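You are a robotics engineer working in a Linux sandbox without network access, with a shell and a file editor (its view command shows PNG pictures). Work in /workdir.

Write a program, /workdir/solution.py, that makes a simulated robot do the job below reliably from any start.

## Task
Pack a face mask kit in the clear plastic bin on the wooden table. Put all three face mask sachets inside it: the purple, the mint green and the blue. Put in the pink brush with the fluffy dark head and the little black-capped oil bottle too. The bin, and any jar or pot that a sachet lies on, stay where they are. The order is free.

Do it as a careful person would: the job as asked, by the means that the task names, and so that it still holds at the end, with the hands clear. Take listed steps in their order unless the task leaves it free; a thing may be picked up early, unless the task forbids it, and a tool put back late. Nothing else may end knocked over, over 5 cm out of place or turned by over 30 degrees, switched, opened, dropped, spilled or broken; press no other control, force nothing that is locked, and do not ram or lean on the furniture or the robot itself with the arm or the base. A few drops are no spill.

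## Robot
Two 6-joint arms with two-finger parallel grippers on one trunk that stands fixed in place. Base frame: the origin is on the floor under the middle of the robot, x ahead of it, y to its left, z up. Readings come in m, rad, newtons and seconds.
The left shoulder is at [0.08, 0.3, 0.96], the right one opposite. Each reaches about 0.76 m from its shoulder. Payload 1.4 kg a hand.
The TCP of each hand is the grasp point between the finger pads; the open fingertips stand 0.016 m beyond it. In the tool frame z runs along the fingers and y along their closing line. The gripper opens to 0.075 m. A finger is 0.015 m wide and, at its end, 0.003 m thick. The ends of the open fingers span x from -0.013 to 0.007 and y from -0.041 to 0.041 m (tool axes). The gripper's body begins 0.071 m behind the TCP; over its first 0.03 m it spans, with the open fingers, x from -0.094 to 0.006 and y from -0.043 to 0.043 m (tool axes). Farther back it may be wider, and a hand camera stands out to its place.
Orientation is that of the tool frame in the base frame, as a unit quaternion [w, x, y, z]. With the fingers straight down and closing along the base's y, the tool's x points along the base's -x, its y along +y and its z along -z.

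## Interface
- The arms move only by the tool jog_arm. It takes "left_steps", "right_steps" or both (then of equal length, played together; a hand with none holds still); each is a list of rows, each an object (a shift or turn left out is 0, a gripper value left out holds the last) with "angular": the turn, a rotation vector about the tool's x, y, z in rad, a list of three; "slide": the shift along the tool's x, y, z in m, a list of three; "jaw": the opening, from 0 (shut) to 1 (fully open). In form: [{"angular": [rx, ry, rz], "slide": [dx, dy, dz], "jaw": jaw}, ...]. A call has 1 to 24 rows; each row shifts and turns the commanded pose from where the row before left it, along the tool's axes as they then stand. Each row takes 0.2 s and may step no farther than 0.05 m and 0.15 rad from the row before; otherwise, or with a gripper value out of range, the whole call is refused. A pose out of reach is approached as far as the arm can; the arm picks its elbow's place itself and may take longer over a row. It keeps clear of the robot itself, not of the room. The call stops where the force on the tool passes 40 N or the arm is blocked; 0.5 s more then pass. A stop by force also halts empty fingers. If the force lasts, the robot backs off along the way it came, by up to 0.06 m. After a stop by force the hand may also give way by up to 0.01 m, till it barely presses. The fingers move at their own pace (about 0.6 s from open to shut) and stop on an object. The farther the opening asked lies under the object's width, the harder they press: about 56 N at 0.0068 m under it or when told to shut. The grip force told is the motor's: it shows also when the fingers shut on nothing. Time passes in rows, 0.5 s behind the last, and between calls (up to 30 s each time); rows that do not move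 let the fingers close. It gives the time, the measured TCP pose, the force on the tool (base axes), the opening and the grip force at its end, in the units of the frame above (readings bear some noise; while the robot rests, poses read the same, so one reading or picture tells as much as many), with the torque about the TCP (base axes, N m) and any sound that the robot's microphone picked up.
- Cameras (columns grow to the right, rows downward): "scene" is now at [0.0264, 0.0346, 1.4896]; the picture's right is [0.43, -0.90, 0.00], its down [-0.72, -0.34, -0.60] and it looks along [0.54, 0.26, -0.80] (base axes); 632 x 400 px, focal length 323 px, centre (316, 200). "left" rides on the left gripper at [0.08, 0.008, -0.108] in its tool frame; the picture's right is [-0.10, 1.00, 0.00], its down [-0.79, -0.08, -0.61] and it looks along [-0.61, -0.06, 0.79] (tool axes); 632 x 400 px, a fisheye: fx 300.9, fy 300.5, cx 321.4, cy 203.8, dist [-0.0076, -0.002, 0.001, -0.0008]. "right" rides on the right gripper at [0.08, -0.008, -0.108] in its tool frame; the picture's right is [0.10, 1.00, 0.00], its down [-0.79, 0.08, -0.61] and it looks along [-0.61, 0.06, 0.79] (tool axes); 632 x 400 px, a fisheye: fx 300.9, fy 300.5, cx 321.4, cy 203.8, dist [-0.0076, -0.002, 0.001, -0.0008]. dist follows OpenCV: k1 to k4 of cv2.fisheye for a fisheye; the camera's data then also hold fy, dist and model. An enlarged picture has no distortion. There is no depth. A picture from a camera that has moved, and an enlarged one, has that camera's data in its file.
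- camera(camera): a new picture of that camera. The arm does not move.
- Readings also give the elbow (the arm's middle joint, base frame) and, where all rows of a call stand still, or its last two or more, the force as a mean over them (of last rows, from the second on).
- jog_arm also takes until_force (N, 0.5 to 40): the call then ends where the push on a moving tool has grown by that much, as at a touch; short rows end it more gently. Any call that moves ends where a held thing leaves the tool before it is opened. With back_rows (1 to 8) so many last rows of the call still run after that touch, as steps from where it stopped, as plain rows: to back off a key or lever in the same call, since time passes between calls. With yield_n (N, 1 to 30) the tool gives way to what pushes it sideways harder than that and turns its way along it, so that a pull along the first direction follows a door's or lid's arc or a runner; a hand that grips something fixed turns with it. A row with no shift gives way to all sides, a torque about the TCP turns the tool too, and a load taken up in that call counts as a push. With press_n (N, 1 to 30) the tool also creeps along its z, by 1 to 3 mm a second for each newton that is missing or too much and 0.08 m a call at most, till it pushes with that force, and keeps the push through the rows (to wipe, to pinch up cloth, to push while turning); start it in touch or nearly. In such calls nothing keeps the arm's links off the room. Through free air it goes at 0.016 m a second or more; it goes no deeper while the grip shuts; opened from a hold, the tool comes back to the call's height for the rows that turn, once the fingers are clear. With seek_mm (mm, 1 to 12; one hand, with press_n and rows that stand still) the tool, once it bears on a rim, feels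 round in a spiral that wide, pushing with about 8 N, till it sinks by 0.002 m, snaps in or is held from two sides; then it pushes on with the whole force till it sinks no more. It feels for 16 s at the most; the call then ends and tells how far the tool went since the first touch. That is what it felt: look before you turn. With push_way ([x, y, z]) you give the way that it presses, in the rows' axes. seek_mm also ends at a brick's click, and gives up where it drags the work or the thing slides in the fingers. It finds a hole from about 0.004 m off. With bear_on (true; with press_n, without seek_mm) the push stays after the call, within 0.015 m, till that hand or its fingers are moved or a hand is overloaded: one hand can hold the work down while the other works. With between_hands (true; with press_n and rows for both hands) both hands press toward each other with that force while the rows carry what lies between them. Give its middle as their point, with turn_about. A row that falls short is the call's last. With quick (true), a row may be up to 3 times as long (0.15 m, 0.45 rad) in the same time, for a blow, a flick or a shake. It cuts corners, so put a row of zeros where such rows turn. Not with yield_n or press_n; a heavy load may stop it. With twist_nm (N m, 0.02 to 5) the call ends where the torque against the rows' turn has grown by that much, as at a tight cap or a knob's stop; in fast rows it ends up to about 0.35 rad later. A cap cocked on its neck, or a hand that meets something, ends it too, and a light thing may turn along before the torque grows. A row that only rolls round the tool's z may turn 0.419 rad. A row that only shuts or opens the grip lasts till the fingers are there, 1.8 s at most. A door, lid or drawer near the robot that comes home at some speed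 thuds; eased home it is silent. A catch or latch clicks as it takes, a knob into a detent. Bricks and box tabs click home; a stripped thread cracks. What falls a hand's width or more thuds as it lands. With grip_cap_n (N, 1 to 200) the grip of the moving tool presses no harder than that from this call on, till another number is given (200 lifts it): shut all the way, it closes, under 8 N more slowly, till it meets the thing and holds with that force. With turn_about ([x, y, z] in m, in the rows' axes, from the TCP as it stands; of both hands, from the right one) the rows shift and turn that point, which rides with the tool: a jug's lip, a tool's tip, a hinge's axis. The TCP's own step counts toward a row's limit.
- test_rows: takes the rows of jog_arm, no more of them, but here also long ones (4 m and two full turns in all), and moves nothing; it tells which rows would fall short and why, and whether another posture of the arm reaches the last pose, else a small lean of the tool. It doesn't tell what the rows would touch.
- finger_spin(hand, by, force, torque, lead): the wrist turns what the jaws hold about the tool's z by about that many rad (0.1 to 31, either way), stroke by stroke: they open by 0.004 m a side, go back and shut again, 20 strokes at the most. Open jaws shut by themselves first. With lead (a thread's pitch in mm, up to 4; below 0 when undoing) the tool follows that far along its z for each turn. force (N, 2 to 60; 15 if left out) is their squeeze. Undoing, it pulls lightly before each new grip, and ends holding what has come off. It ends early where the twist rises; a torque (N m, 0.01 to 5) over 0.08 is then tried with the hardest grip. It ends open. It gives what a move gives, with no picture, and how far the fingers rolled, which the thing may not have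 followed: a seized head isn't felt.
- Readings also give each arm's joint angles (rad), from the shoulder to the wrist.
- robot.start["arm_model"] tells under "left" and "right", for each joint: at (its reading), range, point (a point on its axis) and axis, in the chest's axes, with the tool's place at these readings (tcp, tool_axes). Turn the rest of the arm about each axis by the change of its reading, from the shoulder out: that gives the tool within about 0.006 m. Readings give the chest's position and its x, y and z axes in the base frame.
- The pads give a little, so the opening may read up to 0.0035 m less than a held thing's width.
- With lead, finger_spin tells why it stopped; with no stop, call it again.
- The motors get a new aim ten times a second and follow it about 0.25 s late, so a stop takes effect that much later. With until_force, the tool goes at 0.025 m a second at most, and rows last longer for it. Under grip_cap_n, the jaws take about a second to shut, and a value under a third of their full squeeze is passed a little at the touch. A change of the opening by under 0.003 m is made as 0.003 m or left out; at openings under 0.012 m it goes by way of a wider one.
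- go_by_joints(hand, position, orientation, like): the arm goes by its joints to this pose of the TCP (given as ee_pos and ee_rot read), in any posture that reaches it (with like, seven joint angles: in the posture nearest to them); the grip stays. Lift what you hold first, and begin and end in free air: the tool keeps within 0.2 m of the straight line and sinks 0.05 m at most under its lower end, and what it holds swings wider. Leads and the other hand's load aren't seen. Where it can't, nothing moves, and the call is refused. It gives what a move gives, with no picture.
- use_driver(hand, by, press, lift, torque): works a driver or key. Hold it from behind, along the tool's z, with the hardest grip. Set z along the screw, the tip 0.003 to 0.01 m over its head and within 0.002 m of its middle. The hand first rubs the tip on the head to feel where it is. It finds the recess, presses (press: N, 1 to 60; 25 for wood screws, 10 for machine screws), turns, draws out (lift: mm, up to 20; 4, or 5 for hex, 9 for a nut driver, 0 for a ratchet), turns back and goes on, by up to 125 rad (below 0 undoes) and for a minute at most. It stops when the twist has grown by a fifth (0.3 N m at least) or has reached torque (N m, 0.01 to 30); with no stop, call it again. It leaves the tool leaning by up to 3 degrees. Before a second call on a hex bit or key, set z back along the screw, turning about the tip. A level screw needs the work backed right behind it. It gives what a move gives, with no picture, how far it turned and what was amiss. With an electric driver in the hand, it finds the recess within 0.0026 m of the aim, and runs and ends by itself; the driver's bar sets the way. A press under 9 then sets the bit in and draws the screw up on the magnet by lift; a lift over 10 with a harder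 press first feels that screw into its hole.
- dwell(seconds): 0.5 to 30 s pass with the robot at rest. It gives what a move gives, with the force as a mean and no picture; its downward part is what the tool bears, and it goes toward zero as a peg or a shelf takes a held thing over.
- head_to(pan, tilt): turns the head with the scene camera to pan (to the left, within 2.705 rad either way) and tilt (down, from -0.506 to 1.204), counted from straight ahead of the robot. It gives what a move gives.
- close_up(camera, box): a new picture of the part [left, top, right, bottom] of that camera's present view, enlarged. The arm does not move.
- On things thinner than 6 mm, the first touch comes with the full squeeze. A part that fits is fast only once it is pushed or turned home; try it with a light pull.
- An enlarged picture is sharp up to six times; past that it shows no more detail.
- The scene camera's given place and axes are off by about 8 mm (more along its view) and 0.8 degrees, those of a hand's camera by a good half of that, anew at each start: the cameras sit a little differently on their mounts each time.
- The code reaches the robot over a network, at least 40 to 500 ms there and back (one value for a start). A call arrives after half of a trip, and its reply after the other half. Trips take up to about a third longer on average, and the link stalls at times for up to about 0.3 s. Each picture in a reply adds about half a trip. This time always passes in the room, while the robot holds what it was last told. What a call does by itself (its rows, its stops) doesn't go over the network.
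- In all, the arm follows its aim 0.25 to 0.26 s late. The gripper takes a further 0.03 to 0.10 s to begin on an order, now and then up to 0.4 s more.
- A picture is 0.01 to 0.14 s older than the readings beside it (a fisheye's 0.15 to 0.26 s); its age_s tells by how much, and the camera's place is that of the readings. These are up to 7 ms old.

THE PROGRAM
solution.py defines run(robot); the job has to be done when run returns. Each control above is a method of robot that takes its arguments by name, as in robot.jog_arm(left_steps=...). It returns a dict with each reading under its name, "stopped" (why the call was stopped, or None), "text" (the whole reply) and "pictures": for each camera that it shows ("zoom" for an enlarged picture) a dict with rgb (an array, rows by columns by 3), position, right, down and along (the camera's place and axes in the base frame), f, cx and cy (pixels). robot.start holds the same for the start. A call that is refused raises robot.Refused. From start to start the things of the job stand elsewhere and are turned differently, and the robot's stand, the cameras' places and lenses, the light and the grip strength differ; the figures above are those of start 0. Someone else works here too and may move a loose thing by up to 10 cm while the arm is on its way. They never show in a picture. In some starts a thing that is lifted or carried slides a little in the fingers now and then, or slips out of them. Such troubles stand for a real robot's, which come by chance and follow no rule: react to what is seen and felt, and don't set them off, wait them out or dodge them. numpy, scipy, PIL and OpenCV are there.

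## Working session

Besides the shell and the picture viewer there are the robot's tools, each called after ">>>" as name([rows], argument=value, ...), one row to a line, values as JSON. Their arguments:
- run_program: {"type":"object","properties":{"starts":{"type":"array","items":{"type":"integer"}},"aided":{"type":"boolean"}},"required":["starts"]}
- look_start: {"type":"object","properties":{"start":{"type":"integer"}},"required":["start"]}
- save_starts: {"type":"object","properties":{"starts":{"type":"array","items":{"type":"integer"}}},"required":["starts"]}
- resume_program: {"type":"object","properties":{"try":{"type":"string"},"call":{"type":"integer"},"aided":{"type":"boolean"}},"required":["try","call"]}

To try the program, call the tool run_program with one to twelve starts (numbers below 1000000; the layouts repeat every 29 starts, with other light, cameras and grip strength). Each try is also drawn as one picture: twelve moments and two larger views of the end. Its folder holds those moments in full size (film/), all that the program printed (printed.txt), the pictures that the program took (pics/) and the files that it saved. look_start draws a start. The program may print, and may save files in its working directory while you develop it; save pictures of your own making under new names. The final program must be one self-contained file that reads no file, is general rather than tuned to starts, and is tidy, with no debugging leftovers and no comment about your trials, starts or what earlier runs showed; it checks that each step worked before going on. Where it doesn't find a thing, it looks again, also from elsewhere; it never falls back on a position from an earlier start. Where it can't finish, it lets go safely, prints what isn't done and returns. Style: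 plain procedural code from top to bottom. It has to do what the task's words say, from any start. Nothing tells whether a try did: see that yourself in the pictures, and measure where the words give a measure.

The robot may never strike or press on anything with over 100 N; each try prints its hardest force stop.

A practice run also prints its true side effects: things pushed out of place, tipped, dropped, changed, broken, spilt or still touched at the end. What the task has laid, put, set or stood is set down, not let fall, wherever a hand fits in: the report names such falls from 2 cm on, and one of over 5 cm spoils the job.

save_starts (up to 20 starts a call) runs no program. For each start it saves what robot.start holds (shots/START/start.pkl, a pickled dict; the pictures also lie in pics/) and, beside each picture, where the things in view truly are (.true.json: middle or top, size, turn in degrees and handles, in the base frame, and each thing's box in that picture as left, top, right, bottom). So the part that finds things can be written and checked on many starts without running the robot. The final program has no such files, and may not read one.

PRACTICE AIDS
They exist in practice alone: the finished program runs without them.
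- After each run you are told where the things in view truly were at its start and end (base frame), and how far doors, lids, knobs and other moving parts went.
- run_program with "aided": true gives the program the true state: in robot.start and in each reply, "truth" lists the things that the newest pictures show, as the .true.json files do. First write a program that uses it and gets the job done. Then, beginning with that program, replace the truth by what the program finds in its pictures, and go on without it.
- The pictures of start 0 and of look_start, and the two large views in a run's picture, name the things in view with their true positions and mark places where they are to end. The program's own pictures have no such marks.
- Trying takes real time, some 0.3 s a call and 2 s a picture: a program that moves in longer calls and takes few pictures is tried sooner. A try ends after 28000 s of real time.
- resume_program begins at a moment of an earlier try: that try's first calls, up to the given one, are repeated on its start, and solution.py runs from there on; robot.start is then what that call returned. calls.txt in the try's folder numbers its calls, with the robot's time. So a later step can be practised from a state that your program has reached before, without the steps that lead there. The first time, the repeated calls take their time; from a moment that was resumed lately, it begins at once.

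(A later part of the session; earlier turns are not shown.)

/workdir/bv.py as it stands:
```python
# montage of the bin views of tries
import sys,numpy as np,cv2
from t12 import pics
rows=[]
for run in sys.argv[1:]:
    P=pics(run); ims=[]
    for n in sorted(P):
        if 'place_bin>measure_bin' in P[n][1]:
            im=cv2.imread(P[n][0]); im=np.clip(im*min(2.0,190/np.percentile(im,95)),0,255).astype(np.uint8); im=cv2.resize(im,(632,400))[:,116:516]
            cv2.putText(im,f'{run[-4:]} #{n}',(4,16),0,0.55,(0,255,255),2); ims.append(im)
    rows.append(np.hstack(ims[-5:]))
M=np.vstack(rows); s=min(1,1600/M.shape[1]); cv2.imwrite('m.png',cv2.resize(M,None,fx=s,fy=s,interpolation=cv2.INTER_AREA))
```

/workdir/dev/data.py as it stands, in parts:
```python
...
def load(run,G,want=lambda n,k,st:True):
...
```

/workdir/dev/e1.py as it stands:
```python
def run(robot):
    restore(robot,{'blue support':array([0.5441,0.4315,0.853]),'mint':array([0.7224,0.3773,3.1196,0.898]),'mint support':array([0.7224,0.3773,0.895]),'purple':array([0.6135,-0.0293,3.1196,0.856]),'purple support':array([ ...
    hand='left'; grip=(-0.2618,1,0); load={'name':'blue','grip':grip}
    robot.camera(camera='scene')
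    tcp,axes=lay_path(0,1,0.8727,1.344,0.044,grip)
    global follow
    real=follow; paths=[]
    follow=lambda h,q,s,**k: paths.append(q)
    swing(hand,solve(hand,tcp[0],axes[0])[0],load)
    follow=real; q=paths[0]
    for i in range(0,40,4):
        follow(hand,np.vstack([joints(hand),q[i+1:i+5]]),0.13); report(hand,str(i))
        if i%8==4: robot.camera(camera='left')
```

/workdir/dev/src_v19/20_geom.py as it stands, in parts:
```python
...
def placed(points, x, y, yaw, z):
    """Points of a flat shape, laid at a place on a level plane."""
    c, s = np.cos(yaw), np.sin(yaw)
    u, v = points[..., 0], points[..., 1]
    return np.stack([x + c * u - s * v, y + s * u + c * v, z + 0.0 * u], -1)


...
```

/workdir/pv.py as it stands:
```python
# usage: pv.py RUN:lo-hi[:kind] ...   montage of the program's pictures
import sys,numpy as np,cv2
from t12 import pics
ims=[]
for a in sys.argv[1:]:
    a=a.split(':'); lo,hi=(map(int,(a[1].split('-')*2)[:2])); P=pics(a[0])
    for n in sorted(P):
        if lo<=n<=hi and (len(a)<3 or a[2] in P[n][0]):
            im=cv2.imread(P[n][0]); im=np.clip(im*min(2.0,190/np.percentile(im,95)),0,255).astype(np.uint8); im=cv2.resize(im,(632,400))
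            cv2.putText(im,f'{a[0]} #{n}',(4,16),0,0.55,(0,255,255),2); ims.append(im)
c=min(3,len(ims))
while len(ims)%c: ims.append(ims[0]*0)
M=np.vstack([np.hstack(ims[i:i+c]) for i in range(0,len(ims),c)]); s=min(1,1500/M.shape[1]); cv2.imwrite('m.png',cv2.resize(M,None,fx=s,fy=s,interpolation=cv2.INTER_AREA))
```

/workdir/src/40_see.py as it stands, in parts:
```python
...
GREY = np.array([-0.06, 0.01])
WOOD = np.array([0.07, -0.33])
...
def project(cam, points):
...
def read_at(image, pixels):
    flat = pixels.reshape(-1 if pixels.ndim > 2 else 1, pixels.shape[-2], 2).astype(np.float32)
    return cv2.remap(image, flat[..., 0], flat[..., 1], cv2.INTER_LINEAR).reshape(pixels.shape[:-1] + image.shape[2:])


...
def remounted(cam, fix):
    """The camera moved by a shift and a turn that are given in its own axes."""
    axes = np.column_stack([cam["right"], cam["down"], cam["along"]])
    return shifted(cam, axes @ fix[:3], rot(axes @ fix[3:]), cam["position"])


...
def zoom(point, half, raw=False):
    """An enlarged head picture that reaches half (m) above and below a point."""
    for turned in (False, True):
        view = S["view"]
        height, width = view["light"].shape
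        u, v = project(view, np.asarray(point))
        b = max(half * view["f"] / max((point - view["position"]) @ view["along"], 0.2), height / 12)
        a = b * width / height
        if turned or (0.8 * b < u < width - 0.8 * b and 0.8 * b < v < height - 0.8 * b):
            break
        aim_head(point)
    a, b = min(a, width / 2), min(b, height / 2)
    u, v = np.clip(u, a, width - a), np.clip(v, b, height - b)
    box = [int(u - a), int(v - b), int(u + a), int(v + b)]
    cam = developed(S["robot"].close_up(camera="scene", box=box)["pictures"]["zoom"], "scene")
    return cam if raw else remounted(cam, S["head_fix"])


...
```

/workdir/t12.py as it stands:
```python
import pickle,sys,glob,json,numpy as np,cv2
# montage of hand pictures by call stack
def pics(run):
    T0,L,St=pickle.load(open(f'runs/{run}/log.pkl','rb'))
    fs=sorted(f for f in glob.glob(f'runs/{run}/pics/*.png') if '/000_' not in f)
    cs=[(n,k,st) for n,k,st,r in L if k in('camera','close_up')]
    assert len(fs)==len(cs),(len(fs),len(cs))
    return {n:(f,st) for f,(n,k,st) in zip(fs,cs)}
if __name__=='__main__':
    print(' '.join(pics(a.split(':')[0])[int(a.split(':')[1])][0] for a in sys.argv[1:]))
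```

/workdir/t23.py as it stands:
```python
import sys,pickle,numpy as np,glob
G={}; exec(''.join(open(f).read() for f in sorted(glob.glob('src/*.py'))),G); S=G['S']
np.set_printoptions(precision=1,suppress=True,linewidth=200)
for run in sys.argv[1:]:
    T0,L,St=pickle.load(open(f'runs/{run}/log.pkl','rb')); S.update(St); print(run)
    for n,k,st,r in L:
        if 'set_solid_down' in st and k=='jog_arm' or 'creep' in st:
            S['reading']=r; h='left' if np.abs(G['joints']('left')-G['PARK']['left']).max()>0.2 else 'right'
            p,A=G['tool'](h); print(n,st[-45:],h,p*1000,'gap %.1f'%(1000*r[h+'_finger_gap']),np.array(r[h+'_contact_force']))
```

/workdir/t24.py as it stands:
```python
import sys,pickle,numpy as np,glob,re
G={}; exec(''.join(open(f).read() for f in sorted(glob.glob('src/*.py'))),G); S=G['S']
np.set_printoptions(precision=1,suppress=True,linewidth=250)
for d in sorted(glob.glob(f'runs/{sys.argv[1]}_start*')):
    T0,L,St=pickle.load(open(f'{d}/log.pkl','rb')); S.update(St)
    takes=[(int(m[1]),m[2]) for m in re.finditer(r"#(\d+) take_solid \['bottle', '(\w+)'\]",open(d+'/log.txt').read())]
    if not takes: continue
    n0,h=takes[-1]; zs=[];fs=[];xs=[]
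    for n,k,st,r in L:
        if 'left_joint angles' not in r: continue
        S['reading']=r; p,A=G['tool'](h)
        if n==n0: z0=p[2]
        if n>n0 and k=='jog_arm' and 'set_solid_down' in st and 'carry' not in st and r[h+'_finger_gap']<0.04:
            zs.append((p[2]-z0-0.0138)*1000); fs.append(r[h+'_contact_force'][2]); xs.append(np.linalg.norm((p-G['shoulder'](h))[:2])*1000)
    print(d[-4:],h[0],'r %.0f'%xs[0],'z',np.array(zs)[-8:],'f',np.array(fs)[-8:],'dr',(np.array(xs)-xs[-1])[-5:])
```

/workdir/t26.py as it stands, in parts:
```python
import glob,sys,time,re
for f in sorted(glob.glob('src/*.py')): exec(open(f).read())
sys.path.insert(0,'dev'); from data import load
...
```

>>> run_program(starts=[5800,5830,5860,5890,5920,5950,5980,6010,6048,6086,6117,6147])

```text
start 5800: the program ran to its end; ended at 382 s after 186 calls; force stops 0; side effects: none; picture: runs/023_start5800/film.png
truly, at the start (base frame, m): face mask sachet middle [0.61, -0.019, 0.855], turned -90.0 degrees; clear organiser bin middle [0.47, 0.169, 0.837], turned -68.0 degrees; face mask sachet middle [0.71, 0.391, 0.897], turned -90.0 degrees; face mask sachet middle [0.53, 0.441, 0.855], turned -90.0 degrees; makeup brush middle [0.394, 0.561, 0.816], turned 80.0 degrees; oil dropper bottle middle [0.42, 0.011, 0.84], turned -90.0 degrees; face cream jar middle [0.53, 0.441, 0.825], turned -90.0 degrees; lid middle [0.42, 0.011, 0.874], turned -90.0 degrees; cotton bud pot middle [0.71, 0.391, 0.847], turned -90.0 degrees; clay mask jar middle [0.61, -0.019, 0.825], turned -90.0 degrees
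truly, at the end (base frame, m): face mask sachet middle [0.46, 0.185, 0.827]; clear organiser bin middle [0.47, 0.169, 0.837], turned -68.0 degrees; face mask sachet middle [0.46, 0.185, 0.826]; face mask sachet middle [0.46, 0.184, 0.826]; makeup brush middle [0.49, 0.144, 0.815], turned 8.0 degrees; oil dropper bottle middle [0.452, 0.11, 0.843], turned -124.0 degrees; dial middle [0.0, -0.62, 0.868], turned to 0.0 degrees (shut 0.0, open 355.0); kitchen timer middle [0.0, -0.62, 0.837], turned -170.0 degrees
truly, parts that move: dial turns from 0 (shut) to 355 (open) degrees: 0 at the start, 0 to 0 on the way, 0 at the end
The kit is packed.

start 5830: the program ran to its end; ended at 505 s after 215 calls; force stops 0; side effects: none; picture: runs/023_start5830/film.png
truly, at the start (base frame, m): face mask sachet middle [0.61, -0.039, 0.855], turned -90.0 degrees; clear organiser bin middle [0.627, 0.15, 0.837], turned -3.0 degrees; face mask sachet middle [0.71, 0.371, 0.897], turned -90.0 degrees; face mask sachet middle [0.53, 0.421, 0.855], turned -90.0 degrees; makeup brush middle [0.408, 0.496, 0.816], turned -60.0 degrees; oil dropper bottle middle [0.42, -0.009, 0.84], turned -90.0 degrees; face cream jar middle [0.53, 0.421, 0.825], turned -90.0 degrees; lid middle [0.42, -0.009, 0.874], turned -90.0 degrees; cotton bud pot middle [0.71, 0.371, 0.847], turned -90.0 degrees; clay mask jar middle [0.61, -0.039, 0.825], turned -90.0 degrees
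truly, at the end (base frame, m): face mask sachet middle [0.626, 0.114, 0.825]; clear organiser bin middle [0.627, 0.15, 0.837], turned -3.0 degrees; face mask sachet middle [0.628, 0.108, 0.824]; face mask sachet middle [0.628, 0.108, 0.823]; makeup brush middle [0.629, 0.125, 0.854], turned -147.0 degrees; oil dropper bottle middle [0.631, 0.196, 0.843], turned -141.0 degrees
The kit is packed.

start 5860: the program ran to its end; ended at 385 s after 187 calls; force stops 0; side effects: none; picture: runs/023_start5860/film.png
truly, at the start (base frame, m): face mask sachet middle [0.56, -0.234, 0.855], turned -90.0 degrees; clear organiser bin middle [0.395, -0.036, 0.837], turned -94.0 degrees; face mask sachet middle [0.66, 0.176, 0.897], turned -90.0 degrees; face mask sachet middle [0.48, 0.226, 0.855], turned -90.0 degrees; makeup brush middle [0.358, 0.131, 0.816], turned -178.0 degrees; oil dropper bottle middle [0.37, -0.204, 0.84], turned -90.0 degrees; lid middle [0.37, -0.204, 0.874], turned -90.0 degrees; lid middle [0.48, 0.226, 0.848], turned -90.0 degrees; face cream jar middle [0.48, 0.226, 0.825], turned -90.0 degrees; lid middle [0.56, -0.234, 0.848], turned -90.0 degrees; clay mask jar middle [0.56, -0.234, 0.825], turned -90.0 degrees; cotton bud pot middle [0.66, 0.176, 0.847], turned -90.0 degrees
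truly, at the end (base frame, m): face mask sachet middle [0.395, -0.032, 0.813]; clear organiser bin middle [0.395, -0.036, 0.837], turned -94.0 degrees; face mask sachet middle [0.404, -0.036, 0.809]; face mask sachet middle [0.404, -0.037, 0.806]; makeup brush middle [0.405, -0.034, 0.827], turned 143.0 degrees; oil dropper bottle middle [0.317, -0.023, 0.824], turned 9.0 degrees; lid middle [0.56, -0.234, 0.848], turned -90.0 degrees; clay mask jar middle [0.56, -0.234, 0.825], turned -90.0 degrees
The kit is packed.

start 5890: the program ran to its end; ended at 413 s after 195 calls; force stops 0; side effects: none; picture: runs/023_start5890/film.png
truly, at the start (base frame, m): face mask sachet middle [0.66, -0.049, 0.855], turned -90.0 degrees; clear organiser bin middle [0.541, 0.164, 0.837], turned -160.0 degrees; face mask sachet middle [0.76, 0.361, 0.897], turned -90.0 degrees; face mask sachet middle [0.58, 0.411, 0.855], turned -90.0 degrees; makeup brush middle [0.464, 0.383, 0.816], turned 124.0 degrees; oil dropper bottle middle [0.47, -0.019, 0.84], turned -90.0 degrees; lid middle [0.58, 0.411, 0.848], turned -90.0 degrees; face cream jar middle [0.58, 0.411, 0.825], turned -90.0 degrees; lid middle [0.47, -0.019, 0.874], turned -90.0 degrees; clay mask jar middle [0.66, -0.049, 0.825], turned -90.0 degrees; cotton bud pot middle [0.76, 0.361, 0.847], turned -90.0 degrees
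truly, at the end (base frame, m): face mask sachet middle [0.544, 0.155, 0.813]; clear organiser bin middle [0.541, 0.164, 0.837], turned -160.0 degrees; face mask sachet middle [0.545, 0.155, 0.809]; face mask sachet middle [0.544, 0.155, 0.806]; makeup brush middle [0.55, 0.161, 0.831], turned 140.0 degrees; oil dropper bottle middle [0.519, 0.136, 0.854], turned -69.0 degrees
truly, parts that move: dial turns from 0 (shut) to 355 (open) degrees: 0 at the start, 0 to 0 on the way, 0 at the end
The kit is packed.

start 5920: the program ran to its end; ended at 226 s after 161 calls; force stops 0; side effects: none; picture: runs/023_start5920/film.png
truly, at the start (base frame, m): face mask sachet middle [0.562, -0.18, 0.855], turned -90.0 degrees; clear organiser bin middle [0.538, 0.021, 0.837], turned 167.0 degrees; face mask sachet middle [0.662, 0.23, 0.897], turned -90.0 degrees; face mask sachet middle [0.482, 0.28, 0.855], turned -90.0 degrees; makeup brush middle [0.389, 0.259, 0.816], turned 77.0 degrees; oil dropper bottle middle [0.372, -0.15, 0.84], turned -90.0 degrees; lid middle [0.482, 0.28, 0.848], turned -90.0 degrees; face cream jar middle [0.482, 0.28, 0.825], turned -90.0 degrees; lid middle [0.372, -0.15, 0.874], turned -90.0 degrees; lid middle [0.562, -0.18, 0.848], turned -90.0 degrees; clay mask jar middle [0.562, -0.18, 0.825], turned -90.0 degrees; cotton bud pot middle [0.662, 0.23, 0.848], turned -90.0 degrees
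truly, at the end (base frame, m): face mask sachet middle [0.562, -0.18, 0.855], turned -90.0 degrees; clear organiser bin middle [0.538, 0.021, 0.837], turned 167.0 degrees; face mask sachet middle [0.662, 0.23, 0.897], turned -90.0 degrees; face mask sachet middle [0.536, 0.012, 0.806]; makeup brush middle [0.389, 0.259, 0.816], turned 77.0 degrees; oil dropper bottle middle [0.372, -0.15, 0.84], turned -90.0 degrees; lid middle [0.372, -0.15, 0.874], turned -90.0 degrees; clay mask jar middle [0.562, -0.18, 0.825], turned -90.0 degrees
Not in the bin: mint green sachet, purple sachet, brush, oil bottle

start 5950: the program ran to its end; ended at 437 s after 226 calls; force stops 0; side effects: none; picture: runs/023_start5950/film.png
truly, at the start (base frame, m): face mask sachet middle [0.61, -0.038, 0.855], turned -90.0 degrees; clear organiser bin middle [0.538, 0.151, 0.837], turned 56.0 degrees; face mask sachet middle [0.71, 0.372, 0.897], turned -90.0 degrees; face mask sachet middle [0.53, 0.422, 0.855], turned -90.0 degrees; makeup brush middle [0.44, 0.304, 0.816], turned 180.0 degrees; oil dropper bottle middle [0.42, -0.008, 0.84], turned -90.0 degrees; face cream jar middle [0.53, 0.422, 0.825], turned -90.0 degrees; lid middle [0.42, -0.008, 0.874], turned -90.0 degrees; cotton bud pot middle [0.71, 0.372, 0.847], turned -90.0 degrees; clay mask jar middle [0.61, -0.038, 0.825], turned -90.0 degrees
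truly, at the end (base frame, m): face mask sachet middle [0.5, 0.175, 0.827]; clear organiser bin middle [0.538, 0.15, 0.837], turned 56.0 degrees; face mask sachet middle [0.501, 0.174, 0.827]; face mask sachet middle [0.501, 0.174, 0.826]; makeup brush middle [0.568, 0.2, 0.849], turned 152.0 degrees; oil dropper bottle middle [0.498, 0.174, 0.833], turned 145.0 degrees
brush: no way to take it was found
Not in the bin: oil bottle

start 5980: the program ran to its end; ended at 353 s after 184 calls; force stops 0; side effects: none; picture: runs/023_start5980/film.png
truly, at the start (base frame, m): face mask sachet middle [0.61, -0.148, 0.855], turned -90.0 degrees; clear organiser bin middle [0.461, 0.042, 0.837], turned -69.0 degrees; face mask sachet middle [0.71, 0.262, 0.897], turned -90.0 degrees; face mask sachet middle [0.53, 0.312, 0.855], turned -90.0 degrees; makeup brush middle [0.401, 0.329, 0.816], turned 72.0 degrees; oil dropper bottle middle [0.42, -0.118, 0.84], turned -90.0 degrees; lid middle [0.53, 0.312, 0.848], turned -90.0 degrees; face cream jar middle [0.53, 0.312, 0.825], turned -90.0 degrees; lid middle [0.42, -0.118, 0.874], turned -90.0 degrees; lid middle [0.61, -0.148, 0.848], turned -90.0 degrees; clay mask jar middle [0.61, -0.148, 0.825], turned -90.0 degrees; cotton bud pot middle [0.71, 0.262, 0.847], turned -90.0 degrees
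truly, at the end (base frame, m): face mask sachet middle [0.464, 0.057, 0.821]; clear organiser bin middle [0.461, 0.042, 0.837], turned -69.0 degrees; face mask sachet middle [0.464, 0.058, 0.821]; face mask sachet middle [0.464, 0.058, 0.821]; makeup brush middle [0.475, 0.016, 0.82], turned 7.0 degrees; oil dropper bottle middle [0.422, -0.022, 0.84], turned -93.0 degrees; lid middle [0.61, -0.148, 0.848], turned -90.0 degrees
The kit is packed.

start 6010: the program ran to its end; ended at 392 s after 211 calls; force stops 0; side effects: none; picture: runs/023_start6010/film.png
truly, at the start (base frame, m): face mask sachet middle [0.56, -0.033, 0.855], turned -90.0 degrees; clear organiser bin middle [0.385, 0.154, 0.837], turned -75.0 degrees; face mask sachet middle [0.66, 0.377, 0.897], turned -90.0 degrees; face mask sachet middle [0.48, 0.427, 0.855], turned -90.0 degrees; makeup brush middle [0.362, 0.464, 0.816], turned -85.0 degrees; oil dropper bottle middle [0.37, -0.003, 0.84], turned -90.0 degrees; cotton bud pot middle [0.66, 0.377, 0.847], turned -90.0 degrees; lid middle [0.37, -0.003, 0.874], turned -90.0 degrees; clay mask jar middle [0.56, -0.033, 0.825], turned -90.0 degrees
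truly, at the end (base frame, m): face mask sachet middle [0.384, 0.151, 0.813]; clear organiser bin middle [0.385, 0.154, 0.837], turned -75.0 degrees; face mask sachet middle [0.382, 0.155, 0.809]; face mask sachet middle [0.394, 0.156, 0.806]; makeup brush middle [0.4, 0.143, 0.828], turned -139.0 degrees; oil dropper bottle middle [0.324, 0.129, 0.827], turned -13.0 degrees; lid middle [0.48, 0.427, 0.848], turned -90.0 degrees; face cream jar middle [0.48, 0.427, 0.825], turned -90.0 degrees
Not in the bin: oil bottle

start 6048: the program ran to its end; ended at 387 s after 178 calls; force stops 0; side effects: none; picture: runs/023_start6048/film.png
truly, at the start (base frame, m): face mask sachet middle [0.61, -0.102, 0.855], turned -90.0 degrees; clear organiser bin middle [0.389, 0.075, 0.837], turned -178.0 degrees; face mask sachet middle [0.71, 0.308, 0.897], turned -90.0 degrees; face mask sachet middle [0.53, 0.358, 0.855], turned -90.0 degrees; makeup brush middle [0.363, 0.333, 0.816], turned -82.0 degrees; oil dropper bottle middle [0.42, -0.072, 0.84], turned -90.0 degrees; lid middle [0.53, 0.358, 0.848], turned -90.0 degrees; face cream jar middle [0.53, 0.358, 0.825], turned -90.0 degrees; lid middle [0.42, -0.072, 0.874], turned -90.0 degrees; lid middle [0.61, -0.102, 0.848], turned -90.0 degrees; clay mask jar middle [0.61, -0.102, 0.825], turned -90.0 degrees; cotton bud pot middle [0.71, 0.308, 0.847], turned -90.0 degrees
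truly, at the end (base frame, m): face mask sachet middle [0.393, 0.077, 0.813]; clear organiser bin middle [0.389, 0.075, 0.837], turned -178.0 degrees; face mask sachet middle [0.391, 0.075, 0.809]; face mask sachet middle [0.39, 0.075, 0.806]; makeup brush middle [0.396, 0.066, 0.83], turned 63.0 degrees; oil dropper bottle middle [0.363, 0.096, 0.854], turned -170.0 degrees; dial middle [0.0, -0.67, 0.868], turned to 0.0 degrees (shut 0.0, open 355.0)
truly, parts that move: dial turns from 0 (shut) to 355 (open) degrees: 0 at the start, 0 to 0 on the way, 0 at the end
The kit is packed.

start 6086: the program ran to its end; ended at 406 s after 190 calls; force stops 0; side effects: none; picture: runs/023_start6086/film.png
truly, at the start (base frame, m): face mask sachet middle [0.561, -0.23, 0.855], turned -90.0 degrees; clear organiser bin middle [0.554, -0.013, 0.837], turned 23.0 degrees; face mask sachet middle [0.661, 0.18, 0.897], turned -90.0 degrees; face mask sachet middle [0.481, 0.23, 0.855], turned -90.0 degrees; makeup brush middle [0.354, 0.232, 0.816], turned -85.0 degrees; oil dropper bottle middle [0.371, -0.2, 0.84], turned -90.0 degrees; lid middle [0.371, -0.2, 0.874], turned -90.0 degrees; lid middle [0.481, 0.23, 0.848], turned -90.0 degrees; face cream jar middle [0.481, 0.23, 0.825], turned -90.0 degrees; lid middle [0.561, -0.23, 0.848], turned -90.0 degrees; clay mask jar middle [0.561, -0.23, 0.825], turned -90.0 degrees; cotton bud pot middle [0.661, 0.18, 0.848], turned -90.0 degrees
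truly, at the end (base frame, m): face mask sachet middle [0.496, 0.022, 0.813]; clear organiser bin middle [0.495, 0.029, 0.837], turned 22.0 degrees; face mask sachet middle [0.498, 0.02, 0.809]; face mask sachet middle [0.498, 0.02, 0.806]; makeup brush middle [0.492, 0.023, 0.829], turned -37.0 degrees; oil dropper bottle middle [0.479, -0.009, 0.854], turned -68.0 degrees; lid middle [0.561, -0.23, 0.848], turned -90.0 degrees; clay mask jar middle [0.561, -0.23, 0.825], turned -90.0 degrees
The kit is packed.

start 6117: the program ran to its end; ended at 449 s after 219 calls; force stops 0; side effects: none; picture: runs/023_start6117/film.png
truly, at the start (base frame, m): face mask sachet middle [0.61, -0.041, 0.855], turned -90.0 degrees; clear organiser bin middle [0.589, 0.153, 0.837], turned 156.0 degrees; face mask sachet middle [0.71, 0.369, 0.897], turned -90.0 degrees; face mask sachet middle [0.53, 0.419, 0.855], turned -90.0 degrees; makeup brush middle [0.381, 0.484, 0.815], turned -155.0 degrees; oil dropper bottle middle [0.42, -0.011, 0.84], turned -90.0 degrees; face cream jar middle [0.53, 0.419, 0.825], turned -90.0 degrees; lid middle [0.42, -0.011, 0.874], turned -90.0 degrees; cotton bud pot middle [0.71, 0.369, 0.847], turned -90.0 degrees; clay mask jar middle [0.61, -0.041, 0.825], turned -90.0 degrees
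truly, at the end (base frame, m): face mask sachet middle [0.581, 0.152, 0.813]; clear organiser bin middle [0.586, 0.153, 0.837], turned 155.0 degrees; face mask sachet middle [0.592, 0.163, 0.809]; face mask sachet middle [0.583, 0.145, 0.806]; makeup brush middle [0.59, 0.156, 0.83], turned 96.0 degrees; oil dropper bottle middle [0.551, 0.153, 0.854], turned -71.0 degrees; dial middle [0.0, -0.67, 0.868], turned to 0.0 degrees (shut 0.0, open 355.0)
truly, parts that move: dial turns from 0 (shut) to 355 (open) degrees: 0 at the start, 0 to 0 on the way, 0 at the end
The kit is packed.

start 6147: the program ran to its end; ended at 371 s after 215 calls; force stops 0; side effects: none; picture: runs/023_start6147/film.png
truly, at the start (base frame, m): face mask sachet middle [0.61, -0.006, 0.855], turned -90.0 degrees; clear organiser bin middle [0.4, 0.237, 0.837], turned 151.0 degrees; face mask sachet middle [0.71, 0.404, 0.897], turned -90.0 degrees; face mask sachet middle [0.53, 0.454, 0.855], turned -90.0 degrees; makeup brush middle [0.381, 0.592, 0.816], turned 18.0 degrees; oil dropper bottle middle [0.42, 0.024, 0.84], turned -90.0 degrees; lid middle [0.53, 0.454, 0.848], turned -90.0 degrees; face cream jar middle [0.53, 0.454, 0.825], turned -90.0 degrees; lid middle [0.42, 0.024, 0.874], turned -90.0 degrees; cotton bud pot middle [0.71, 0.404, 0.847], turned -90.0 degrees; clay mask jar middle [0.61, -0.006, 0.825], turned -90.0 degrees
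truly, at the end (base frame, m): face mask sachet middle [0.404, 0.245, 0.813]; clear organiser bin middle [0.4, 0.237, 0.837], turned 151.0 degrees; face mask sachet middle [0.403, 0.245, 0.809]; face mask sachet middle [0.404, 0.245, 0.806]; makeup brush middle [0.4, 0.239, 0.831], turned 32.0 degrees; oil dropper bottle middle [0.411, 0.196, 0.854], turned -87.0 degrees
The kit is packed.
```

```bash
cd /workdir && python3 bv.py 023_start{5800,5830,5860,5950,5980,6010}; python3 t24.py 023; grep FAILED runs/023_*/log.txt | cut -c1-170
```

```text
5800 l r 425 z [26.9 21.  12.6  8.4  5.3  3.   2.   1.6] f [-1.4  0.7  1.1  1.1  0.4  0.8  3.   3.6] dr [-0.1 -0.1 -1.   0.2  0. ]
5830 l r 585 z [23.  23.4 27.5 26.7 21.2 11.8 10.2  6.9] f [ 1.3 -1.5 -2.5  0.8  1.1  1.6  1.2  1.6] dr [ 1.2  0.2 -0.  -0.3  0. ]
5860 r r 382 z [28.5 19.1 12.   8.8  5.4  3.4  2.7  1.8] f [1.2 0.3 0.8 0.8 2.7 2.  0.8 0.5] dr [ 0.5  0.1 -0.1  0.2  0. ]
5890 l r 483 z [28.2 19.7 12.6  8.9  5.8  5.   3.4  1.7] f [ 1.3 -0.4  0.4  2.5  0.7  1.7  1.3  0.6] dr [-0.3  0.4  0.5 -0.   0. ]
5950 l r 453 z [27.  20.9 13.4  8.4  5.2  2.7  2.7  1. ] f [-0.5  0.5  1.2  0.9  1.3  0.3  1.   2.2] dr [ 0.5  0.2 -0.5 -0.   0. ]
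5980 l r 484 z [41.5 26.4 21.1 12.1  9.3  5.7  2.3  1.8] f [-0.7  0.4  2.1  1.1  0.8  2.   0.7  1.7] dr [-1.3 -0.1 -0.3 -0.2  0. ]
6010 l r 310 z [27.5 20.  12.1  8.3  5.8  3.9  2.7  0.7] f [0.2 1.2 2.6 0.7 0.3 1.5 0.8 2.9] dr [ 0.5  0.1 -0.4 -0.7  0. ]
6048 r r 492 z [24.4 24.3 23.9 17.3 12.9 10.8  9.5  8. ] f [ 1.   0.2 -2.3 -0.8  0.4  0.5  0.4  0.6] dr [-1.4 -1.9 -0.9  0.1  0. ]
6086 r r 509 z [20.7 13.4  8.   5.4  4.1  3.1  2.   1.7] f [1.4 0.7 1.  2.  1.4 1.4 2.2 1.7] dr [-0.1  0.1 -0.5  0.1  0. ]
6117 l r 516 z [44.4 26.9 20.6 13.   8.5  3.4  3.1  0.9] f [3.  1.1 1.1 0.8 2.  1.4 1.7 1.1] dr [ 0.4 -0.  -0.4 -0.1  0. ]
6147 l r 369 z [36.  26.2 19.5 12.1  7.   6.1  2.5  1.8] f [2.3 2.6 1.1 1.9 1.4 1.7 0.4 0.7] dr [ 0.6 -0.   0.3 -0.2  0. ]
runs/023_start5950/log.txt:#209 FAILED no way to take it was found in run>run>pack_kit>move_solid
runs/023_start6010/log.txt:#120 FAILED the bin is not seen where it was in lay_sachet>check_bin>g>still_there
runs/023_start6010/log.txt:#148 FAILED the bin is not seen where it was in set_solid_down>check_bin>g>still_there
```

View /workdir/m.png

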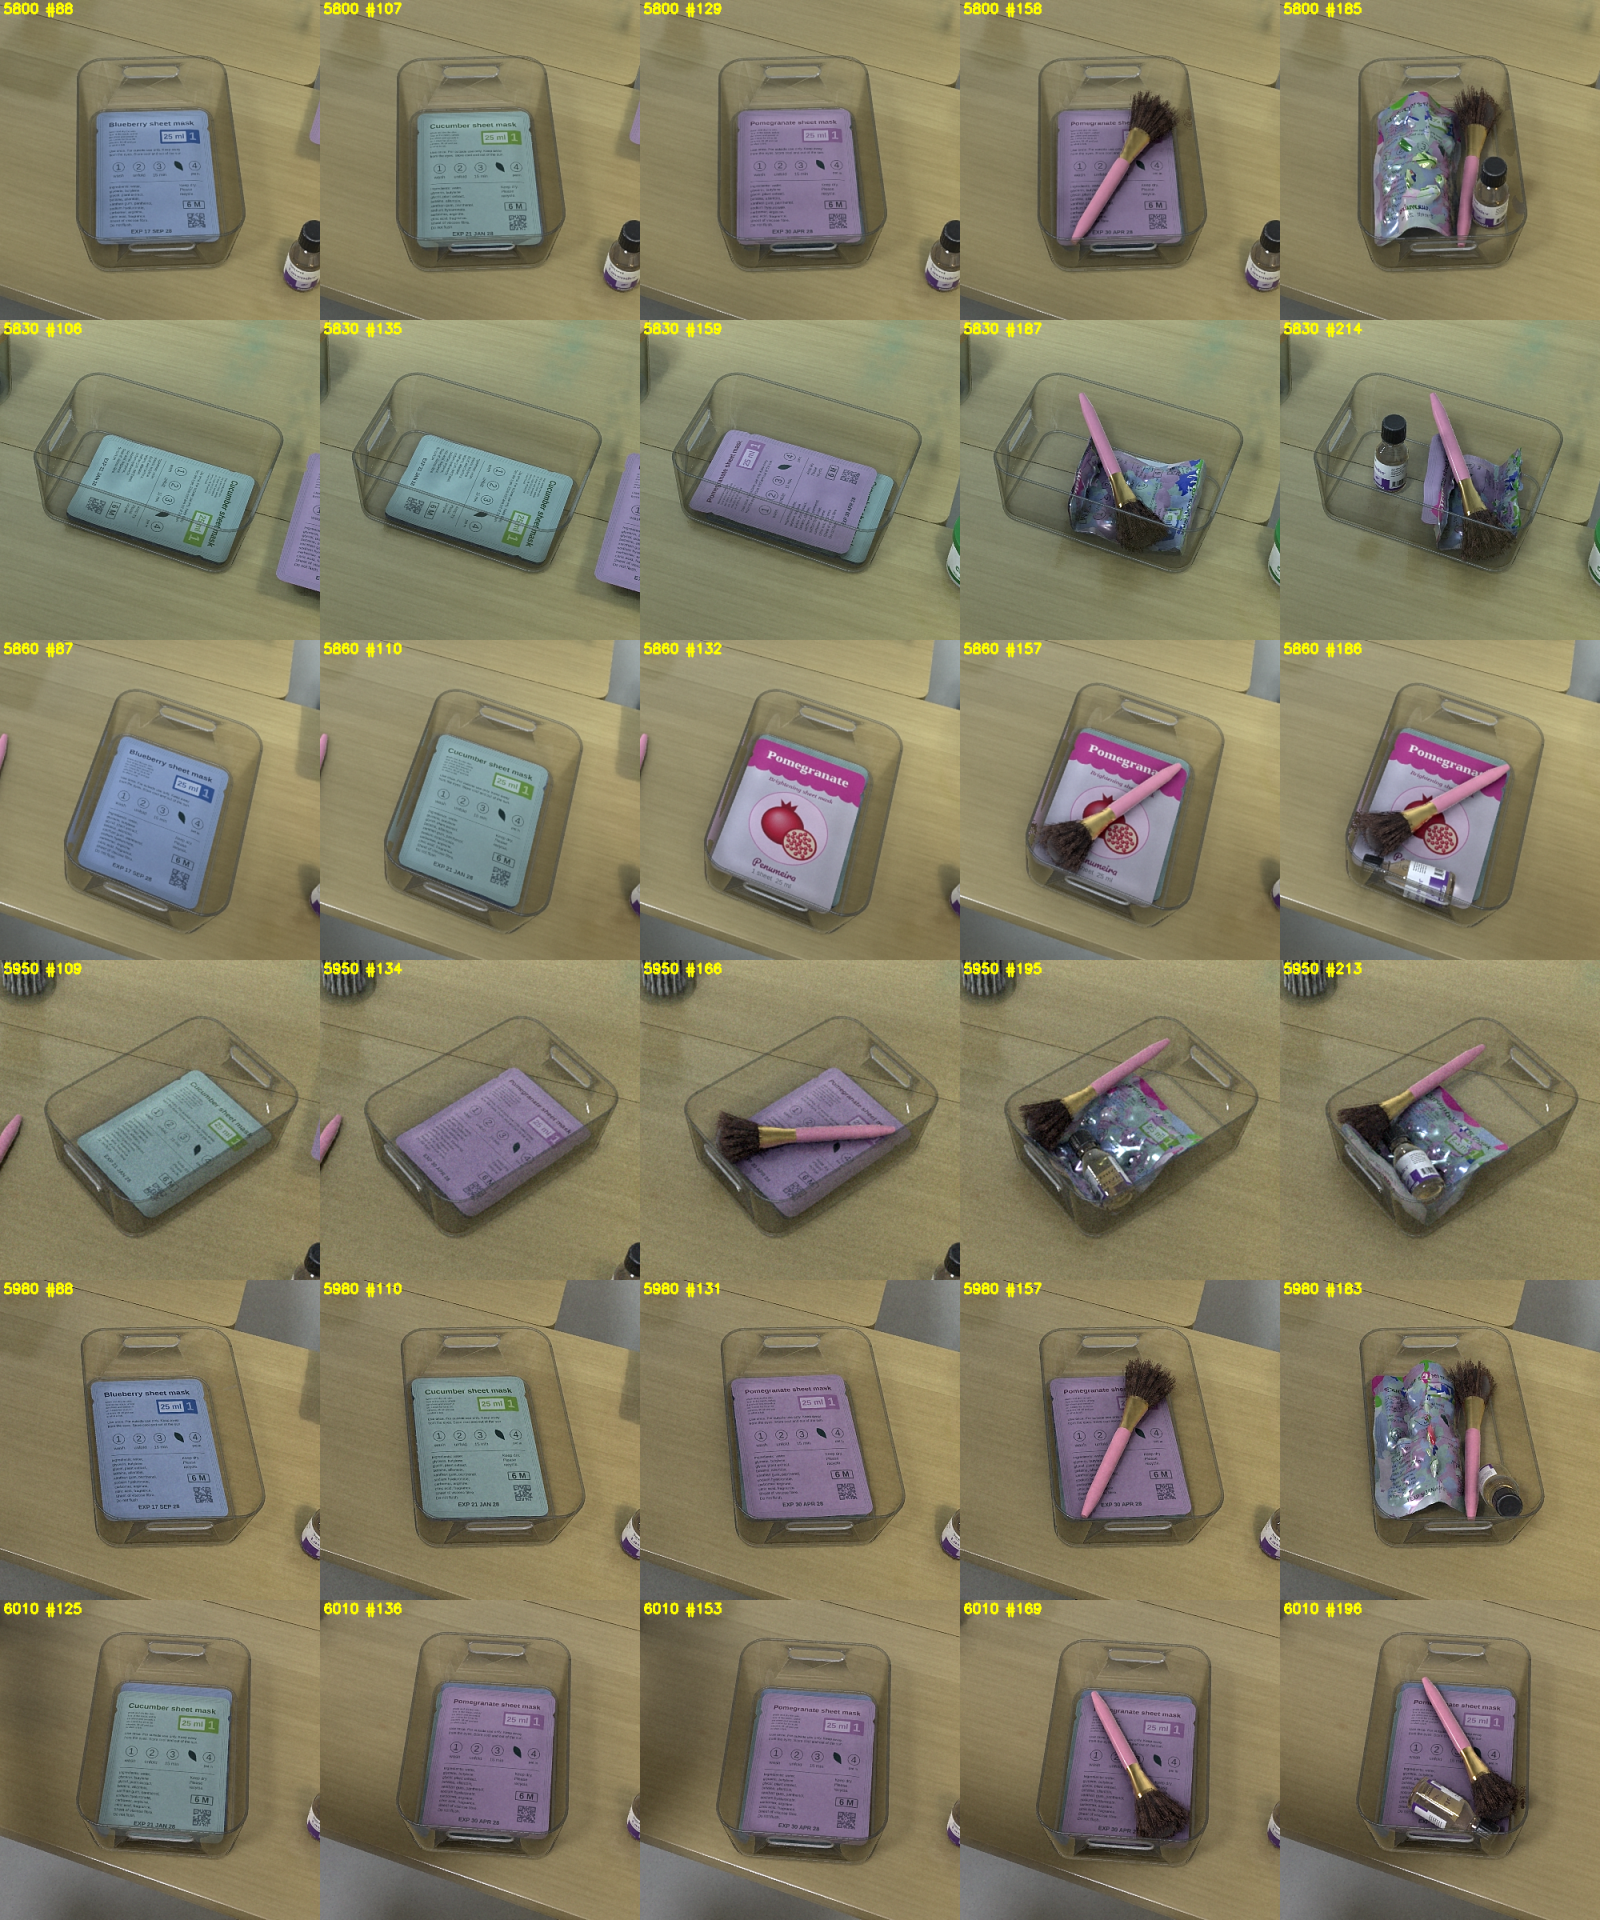

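```bash
cd /workdir && python3 t23.py 023_start5830 | sed -n 1,22p | cut -c1-140 | awk '{$2="";print}' | tail -n +1 | head -0; python3 t23.py 023_start5830 | awk '{$2="";print}' | sed -n 15,32p; grep "take_solid\|plan_solid" runs/023_start5830/log.txt | cut -c1-150; echo; tail -32 runs/023_start5920/log.txt | cut -c1-130; grep -n search_bin runs/023_start6086/log.txt | cut -c1-60 | head -8
```

```text
175  left [634.9 157. 874.4] gap 12.5 [-0.9 -0.2 -0.1]
176  left [633.9 155.1 868.7] gap 12.5 [-7.4 2.4 -1.1]
177  left [633.5 156.4 865.9] gap 12.5 [ 5.3 -1. 1. ]
178  left [632.7 156.6 864.6] gap 12.5 [ 5. -1.2 -0.2]
179  left [630.1 157.1 857.9] gap 12.5 [ 0. -0.2 -0.5]
180  left [631.9 156.7 858.4] gap 12.5 [ 4.3 -0.8 1.1]
181  left [631.8 156.8 855.3] gap 12.5 [2.5 0.3 1. ]
182  left [631.8 156.7 852.3] gap 12.5 [ 1.7 -0.9 0.9]
183  left [632. 157.2 852.2] gap 24.4 [0. 0.1 1.4]
184  left [631. 157.4 966.5] gap 24.4 [ 1.8 -0.2 -0.6]
197  left [625. 183.1 988.5] gap 30.4 [ 7.1 -1.8 2.4]
201  left [632.7 182.7 887.9] gap 30.4 [-1.1 -0.1 1.1]
202  left [627.4 182.5 876.8] gap 30.4 [-2.3 0.7 1.3]
203  left [626.5 184. 877.1] gap 30.4 [-7.8 1.6 -1.5]
204  left [629.1 182.8 881.3] gap 30.4 [-6. 1.6 -2.5]
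205  left [631.4 183.3 880.5] gap 30.4 [ 2. -0.6 0.8]
206  left [630.7 184.6 875. ] gap 30.4 [-1.7 0.1 1.1]
207  left [630.2 183.5 865.5] gap 30.4 [-3.4 0.7 1.6]
#106 plan_solid ['bottle'] (0.6196, right, (0.2618, 1, 0))
#118 take_solid ['bottle', 'right'] {name:bottle, grip:(0.2618, 1, 0), standing:True, offset:[-0.0026  0.     -0.0021], lift:([[ 0.4167 -0.0187  0.841
#159 plan_solid ['brush'] (3.074, left, (-0.2618, -1, -0.02))
#170 take_solid ['brush', 'left'] {name:brush, grip:(-0.2618, -1, -0.02), standing:False, offset:[ 0.022  -0.      0.0039], lift:([[0.4002 0.5038 0.81
#187 plan_solid ['bottle'] (1.409, left, (0.733, 1, 0))
#195 take_solid ['bottle', 'left'] {name:bottle, grip:(0.733, 1, 0), standing:True, offset:[-0.0016  0.     -0.0007], lift:([[ 0.3781 -0.102   0.8415]

#115 see_on_table ['brush'] (0, None)
#115 see_on_table ['bottle'] (0, None)
#115 survey [] (mint, purple, brush, bottle)
#115 plan_sachet ['blue'] (1.889, left, (0.5236, -1, -0.015), (0, 0.4363))
#119 fit_sachet ['blue'] ([ 0.4852  0.2761 -0.0013  0.856 ], 0.5652)
#119 still_there ['blue'] True
#123 take_sachet ['blue', 'left'] {name:blue, grip:(0.5157, -1, -0.01587), lift:([[0.4212 0.2611 0.858 ]
 [0.4272 0.2611 0.908 ]
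 [0.4392 0.2611 1.0072]], [..])}
#128 still_there ['bin'] True
#139 search_bin [] ([0.5423 0.0183 1.3428], [0.7316 0.746  0.9403 0.989 ])
#139 floor_change [] 1.
#140 fit_sachet ['mint'] ([0.4826 0.0404 1.3451 0.8895], 0.5326)
#141 see_on_table ['brush'] (0, None)
#141 see_on_table ['bottle'] (0.6378, ([ 0.4395 -0.1825  0.816 ], [-0.9173  0.3981  0.    ]))
#142 see_on_table ['bottle'] (0, None)
#146 fit_sachet ['mint'] ([0.2226 0.4362 1.5688 0.8868], 0.2935)
#147 fit_sachet ['mint'] ([0.4836 0.0537 1.3453 0.8915], 0.4783)
#147 see_on_table ['brush'] (0, None)
#147 see_on_table ['bottle'] (0, None)
#151 fit_sachet ['mint'] ([0.5116 0.0249 1.3554 0.8946], 0.1848)
#151 see_on_table ['brush'] (0, None)
#151 see_on_table ['bottle'] (0, None)
#155 fit_sachet ['mint'] ([ 0.701  -0.0276  2.049   0.7751], 0.04348)
#157 fit_sachet ['mint'] ([0.5314 0.1015 2.8712 0.8691], 0.04348)
#157 see_on_table ['brush'] (0, None)
#157 see_on_table ['bottle'] (0.2998, ([ 0.382  -0.2172  0.816 ], [ 0.0267 -0.9996  0.    ]))
#161 fit_sachet ['mint'] ([ 0.638  -0.0562  1.5691  0.8801], 0.2065)
#161 see_on_table ['brush'] (0, None)
#161 see_on_table ['bottle'] (0, None)
#161 survey [] (mint, purple, brush, bottle)
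cpu 46.4 fix {left:[-0.004  -0.0067  0.0098 -0.0474 -0.0059 -0.0086 -0.0054 -0.0032  0.0027  0.0006  0.0006  0.0039  0.0017  0.003
4:#10 search_bin [] ([ 0.5514 -0.0069  1.9702], [0.886  0.93
5:#11 search_bin [] ([ 0.5511 -0.0073  1.9677], [0.8981 0.97
16:#66 search_bin [] ([0.5374 0.0123 1.9395], [-0.0415 -0.00
17:#66 search_bin [] ([0.4919 0.0344 1.9524], [0.901  0.9253
18:#67 search_bin [] ([0.4917 0.034  1.9518], [0.9526 0.9638
34:#92 search_bin [] ([0.4913 0.0338 1.9508], [0.8328 0.9417
50:#115 search_bin [] ([0.4914 0.034  1.9556], [0.9099 0.961
65:#136 search_bin [] ([0.4912 0.0338 1.953 ], [0.9051 0.957
```

```bash
cd /workdir && head -8 runs/023_start5920/log.txt | cut -c1-130; python3 - <<'E'
import pickle,glob,numpy as np
for d in sorted(glob.glob('runs/02[03]_*')):
    print(d[-4:],{k:v.round(3).tolist() for k,v in pickle.load(open(d+'/log.pkl','rb'))[2]['cast'].items()})
E
python3 pv.py 023_start5920:6-9
```

```text
#7 fit_sachet ['blue'] ([0.4839 0.2703 0.0008 0.8701], 0.9783)
#12 fit_sachet ['mint'] ([ 0.4963 -0.7307  2.6763  0.958 ], 0.1413)
#17 search_bin [] ([0.542  0.018  1.3408], [0.731  0.9332 0.9422 0.9802])
#18 search_bin [] ([0.5418 0.0182 1.3397], [0.7207 0.9406 0.9537 0.9843])
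#18 fit_sachet ['blue'] ([ 0.486   0.2772 -0.0016  0.856 ], 1)
#20 see_on_table ['brush'] (0, None)
#20 see_on_table ['bottle'] (0.6857, ([ 0.4011 -0.2002  0.816 ], [0.1076 0.9942 0.    ]))
#21 see_on_table ['bottle'] (0.6479, ([ 0.4358 -0.182   0.816 ], [-0.923   0.3849  0.    ]))
2913 {'scene': [0.019, -0.02], 'left': [0.002, 0.009], 'right': [0.017, -0.023]}
2945 {'scene': [0.004, -0.006], 'left': [-0.001, -0.009], 'right': [-0.029, -0.009]}
2975 {'scene': [0.015, -0.025], 'left': [-0.021, 0.014], 'right': [0.012, 0.03]}
3005 {'scene': [0.034, -0.041], 'left': [0.021, -0.001], 'right': [-0.018, -0.028]}
3036 {'scene': [0.062, -0.036], 'left': [0.027, -0.027], 'right': [0.012, -0.008]}
3066 {'scene': [0.021, -0.024], 'left': [-0.011, 0.003], 'right': [0.018, -0.028]}
3096 {'scene': [0.027, -0.043], 'left': [0.023, -0.022], 'right': [0.005, -0.03]}
3126 {'scene': [-0.008, -0.01], 'left': [0.024, -0.0], 'right': [-0.002, 0.037]}
3156 {'scene': [0.008, -0.022], 'left': [0.019, -0.018], 'right': [-0.007, 0.005]}
3186 {'scene': [0.035, -0.022], 'left': [-0.013, 0.012], 'right': [0.03, -0.071]}
3217 {'scene': [-0.003, -0.003], 'left': [-0.009, 0.001], 'right': [0.005, -0.004]}
3247 {'scene': [0.018, -0.018], 'left': [-0.079, 0.04], 'right': [0.043, -0.02]}
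5800 {'scene': [0.01, -0.031], 'left': [-0.015, -0.01], 'right': [-0.001, -0.021]}
5830 {'scene': [-0.057, 0.007], 'left': [0.022, -0.023], 'right': [0.077, -0.037]}
5860 {'scene': [0.004, -0.003], 'left': [-0.011, 0.002], 'right': [-0.016, 0.024]}
5890 {'scene': [0.016, -0.019], 'left': [0.044, -0.022], 'right': [0.013, 0.008]}
5920 {'left': [0.064, -0.024], 'right': [-0.017, 0.004]}
5950 {'scene': [0.012, -0.025], 'left': [0.021, -0.044], 'right': [0.009, -0.024]}
5980 {'scene': [0.038, -0.027], 'left': [0.049, -0.011], 'right': [0.022, -0.021]}
6010 {'scene': [0.048, -0.027], 'left': [0.033, -0.018], 'right': [-0.055, 0.037]}
6048 {'scene': [0.009, -0.009], 'left': [0.052, -0.025], 'right': [0.007, -0.016]}
6086 {'scene': [0.046, -0.028], 'left': [-0.051, 0.01], 'right': [0.012, -0.034]}
6117 {'scene': [0.063, -0.039], 'left': [0.036, -0.032], 'right': [0.031, -0.027]}
6147 {'scene': [-0.004, -0.044], 'left': [-0.016, 0.022], 'right': [-0.0, -0.012]}
```

View /workdir/m.png

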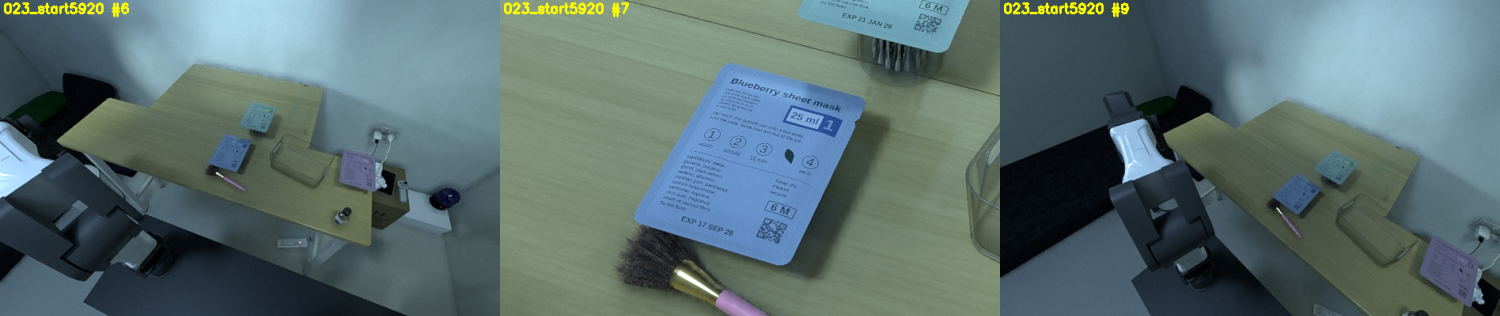

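```bash
cd /workdir && ls shots | wc -l; cat > t27.py <<'E'
import glob,sys,re,json,pickle
for f in sorted(glob.glob('src/*.py')): exec(open(f).read())
np.set_printoptions(precision=3,suppress=True,linewidth=200)
def tints(rgb):
    logs=np.log(cv2.GaussianBlur(rgb.astype(np.float32),(0,0),1.2)+1); return logs[...,[0,2]]-logs[...,1:2],np.exp(logs).mean(2)
def mode(t,c,rs):
    for r in rs: 
        m=np.linalg.norm(t-c,axis=1)<r
        if m.sum()<50: return c*np.nan
        c=np.median(t[m],0)
    return c
rows=[];names=[]
for d in sorted(glob.glob('runs/0*_start*')):
    key=d.split('start')[1]
    if key in names or not glob.glob(d+'/pics/00[5-9]_scene.png'): continue
    f=sorted(glob.glob(d+'/pics/00[5-9]_scene.png'))[0]
    try: St=pickle.load(open(d+'/log.pkl','rb'))[2]
    except Exception: continue
    sup=sorted([v for k,v in St.get('things',{}).items() if k.endswith('support')],key=lambda v:v[1])
    b=St['things'].get('blue support')
    if b is None: continue
    j=json.load(open(f[:-4]+'.json')); cam={a:(np.array(v) if isinstance(v,list) else v) for a,v in j.items()}; cam=remounted(cam,St['head_fix'])
    t,l=tints(cv2.imread(f)[...,::-1]); 
    g=np.dstack(np.meshgrid(np.linspace(-.06,.06,12),np.linspace(-.04,.04,8)))
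    o=[np.median(read_at(t,project(cam,placed(g,b[0]+dx,b[1]+dy,0,z))).reshape(-1,2),0) for dx,dy,z in((0,0,.856),(.18,-.05,.898),(.08,-.46,.856))]
    tt=t[l>30]
    w=mode(tt,WOOD,(0.25,0.15,0.1,0.1)); gr=mode(tt,w+GREY-WOOD,(0.15,0.1,0.1))
    rows.append(np.r_[w,gr,np.concatenate(o)]); names.append(key)
R=np.array(rows); print(len(R)); print('mean',R.mean(0)); print('sd',R.std(0)); print('min',R.min(0)); print('max',R.max(0))
for a in (0,0.3,0.5,0.7,1):
    ref=a*R[:,:2]+(1-a)*R[:,2:4]; res=R-np.tile(ref,5); m=res.mean(0)
    print('wood weight',a,'sd',res.std(0),'max',np.abs(res-m).max(0)[4:])
print(R[names.index('5920')])
E
python3 t27.py
```

```text
32Traceback (most recent call last):
  File "/workdir/t27.py", line 19, in <module>
    sup=sorted([v for k,v in St.get('things',{}).items() if k.endswith('support')],key=lambda v:v[1])
                             ^^^^^^
AttributeError: 'tuple' object has no attribute 'get'
```

```bash
cd /workdir && sed -i "s/    sup=sorted.*/    if not isinstance(St,dict) or 'things' not in St: continue/" t27.py && python3 t27.py
```

```text
42
mean [ 0.064 -0.303 -0.048 -0.012 -0.16   0.229 -0.181 -0.002  0.13   0.206]
sd [0.041 0.024 0.04  0.021 0.043 0.023 0.042 0.023 0.04  0.022]
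min [-0.128 -0.34  -0.235 -0.044 -0.36   0.195 -0.377 -0.036 -0.055  0.171]
max [ 0.132 -0.202  0.016  0.076 -0.086  0.32  -0.11   0.095  0.194  0.284]
wood weight 0 sd [0.002 0.007 0.    0.    0.005 0.005 0.004 0.005 0.005 0.009] max [0.013 0.012 0.01  0.013 0.01  0.017]
wood weight 0.3 sd [0.002 0.005 0.001 0.002 0.004 0.006 0.004 0.005 0.005 0.01 ] max [0.012 0.014 0.009 0.012 0.009 0.02 ]
wood weight 0.5 sd [0.001 0.003 0.001 0.003 0.004 0.007 0.004 0.005 0.005 0.01 ] max [0.011 0.015 0.009 0.012 0.009 0.022]
wood weight 0.7 sd [0.001 0.002 0.002 0.005 0.004 0.007 0.004 0.005 0.005 0.011] max [0.01  0.016 0.009 0.011 0.009 0.023]
wood weight 1 sd [0.    0.    0.002 0.007 0.005 0.009 0.004 0.006 0.005 0.012] max [0.01  0.021 0.009 0.014 0.01  0.026]
[-0.128 -0.202 -0.235  0.076 -0.36   0.32  -0.377  0.095 -0.055  0.284]
```

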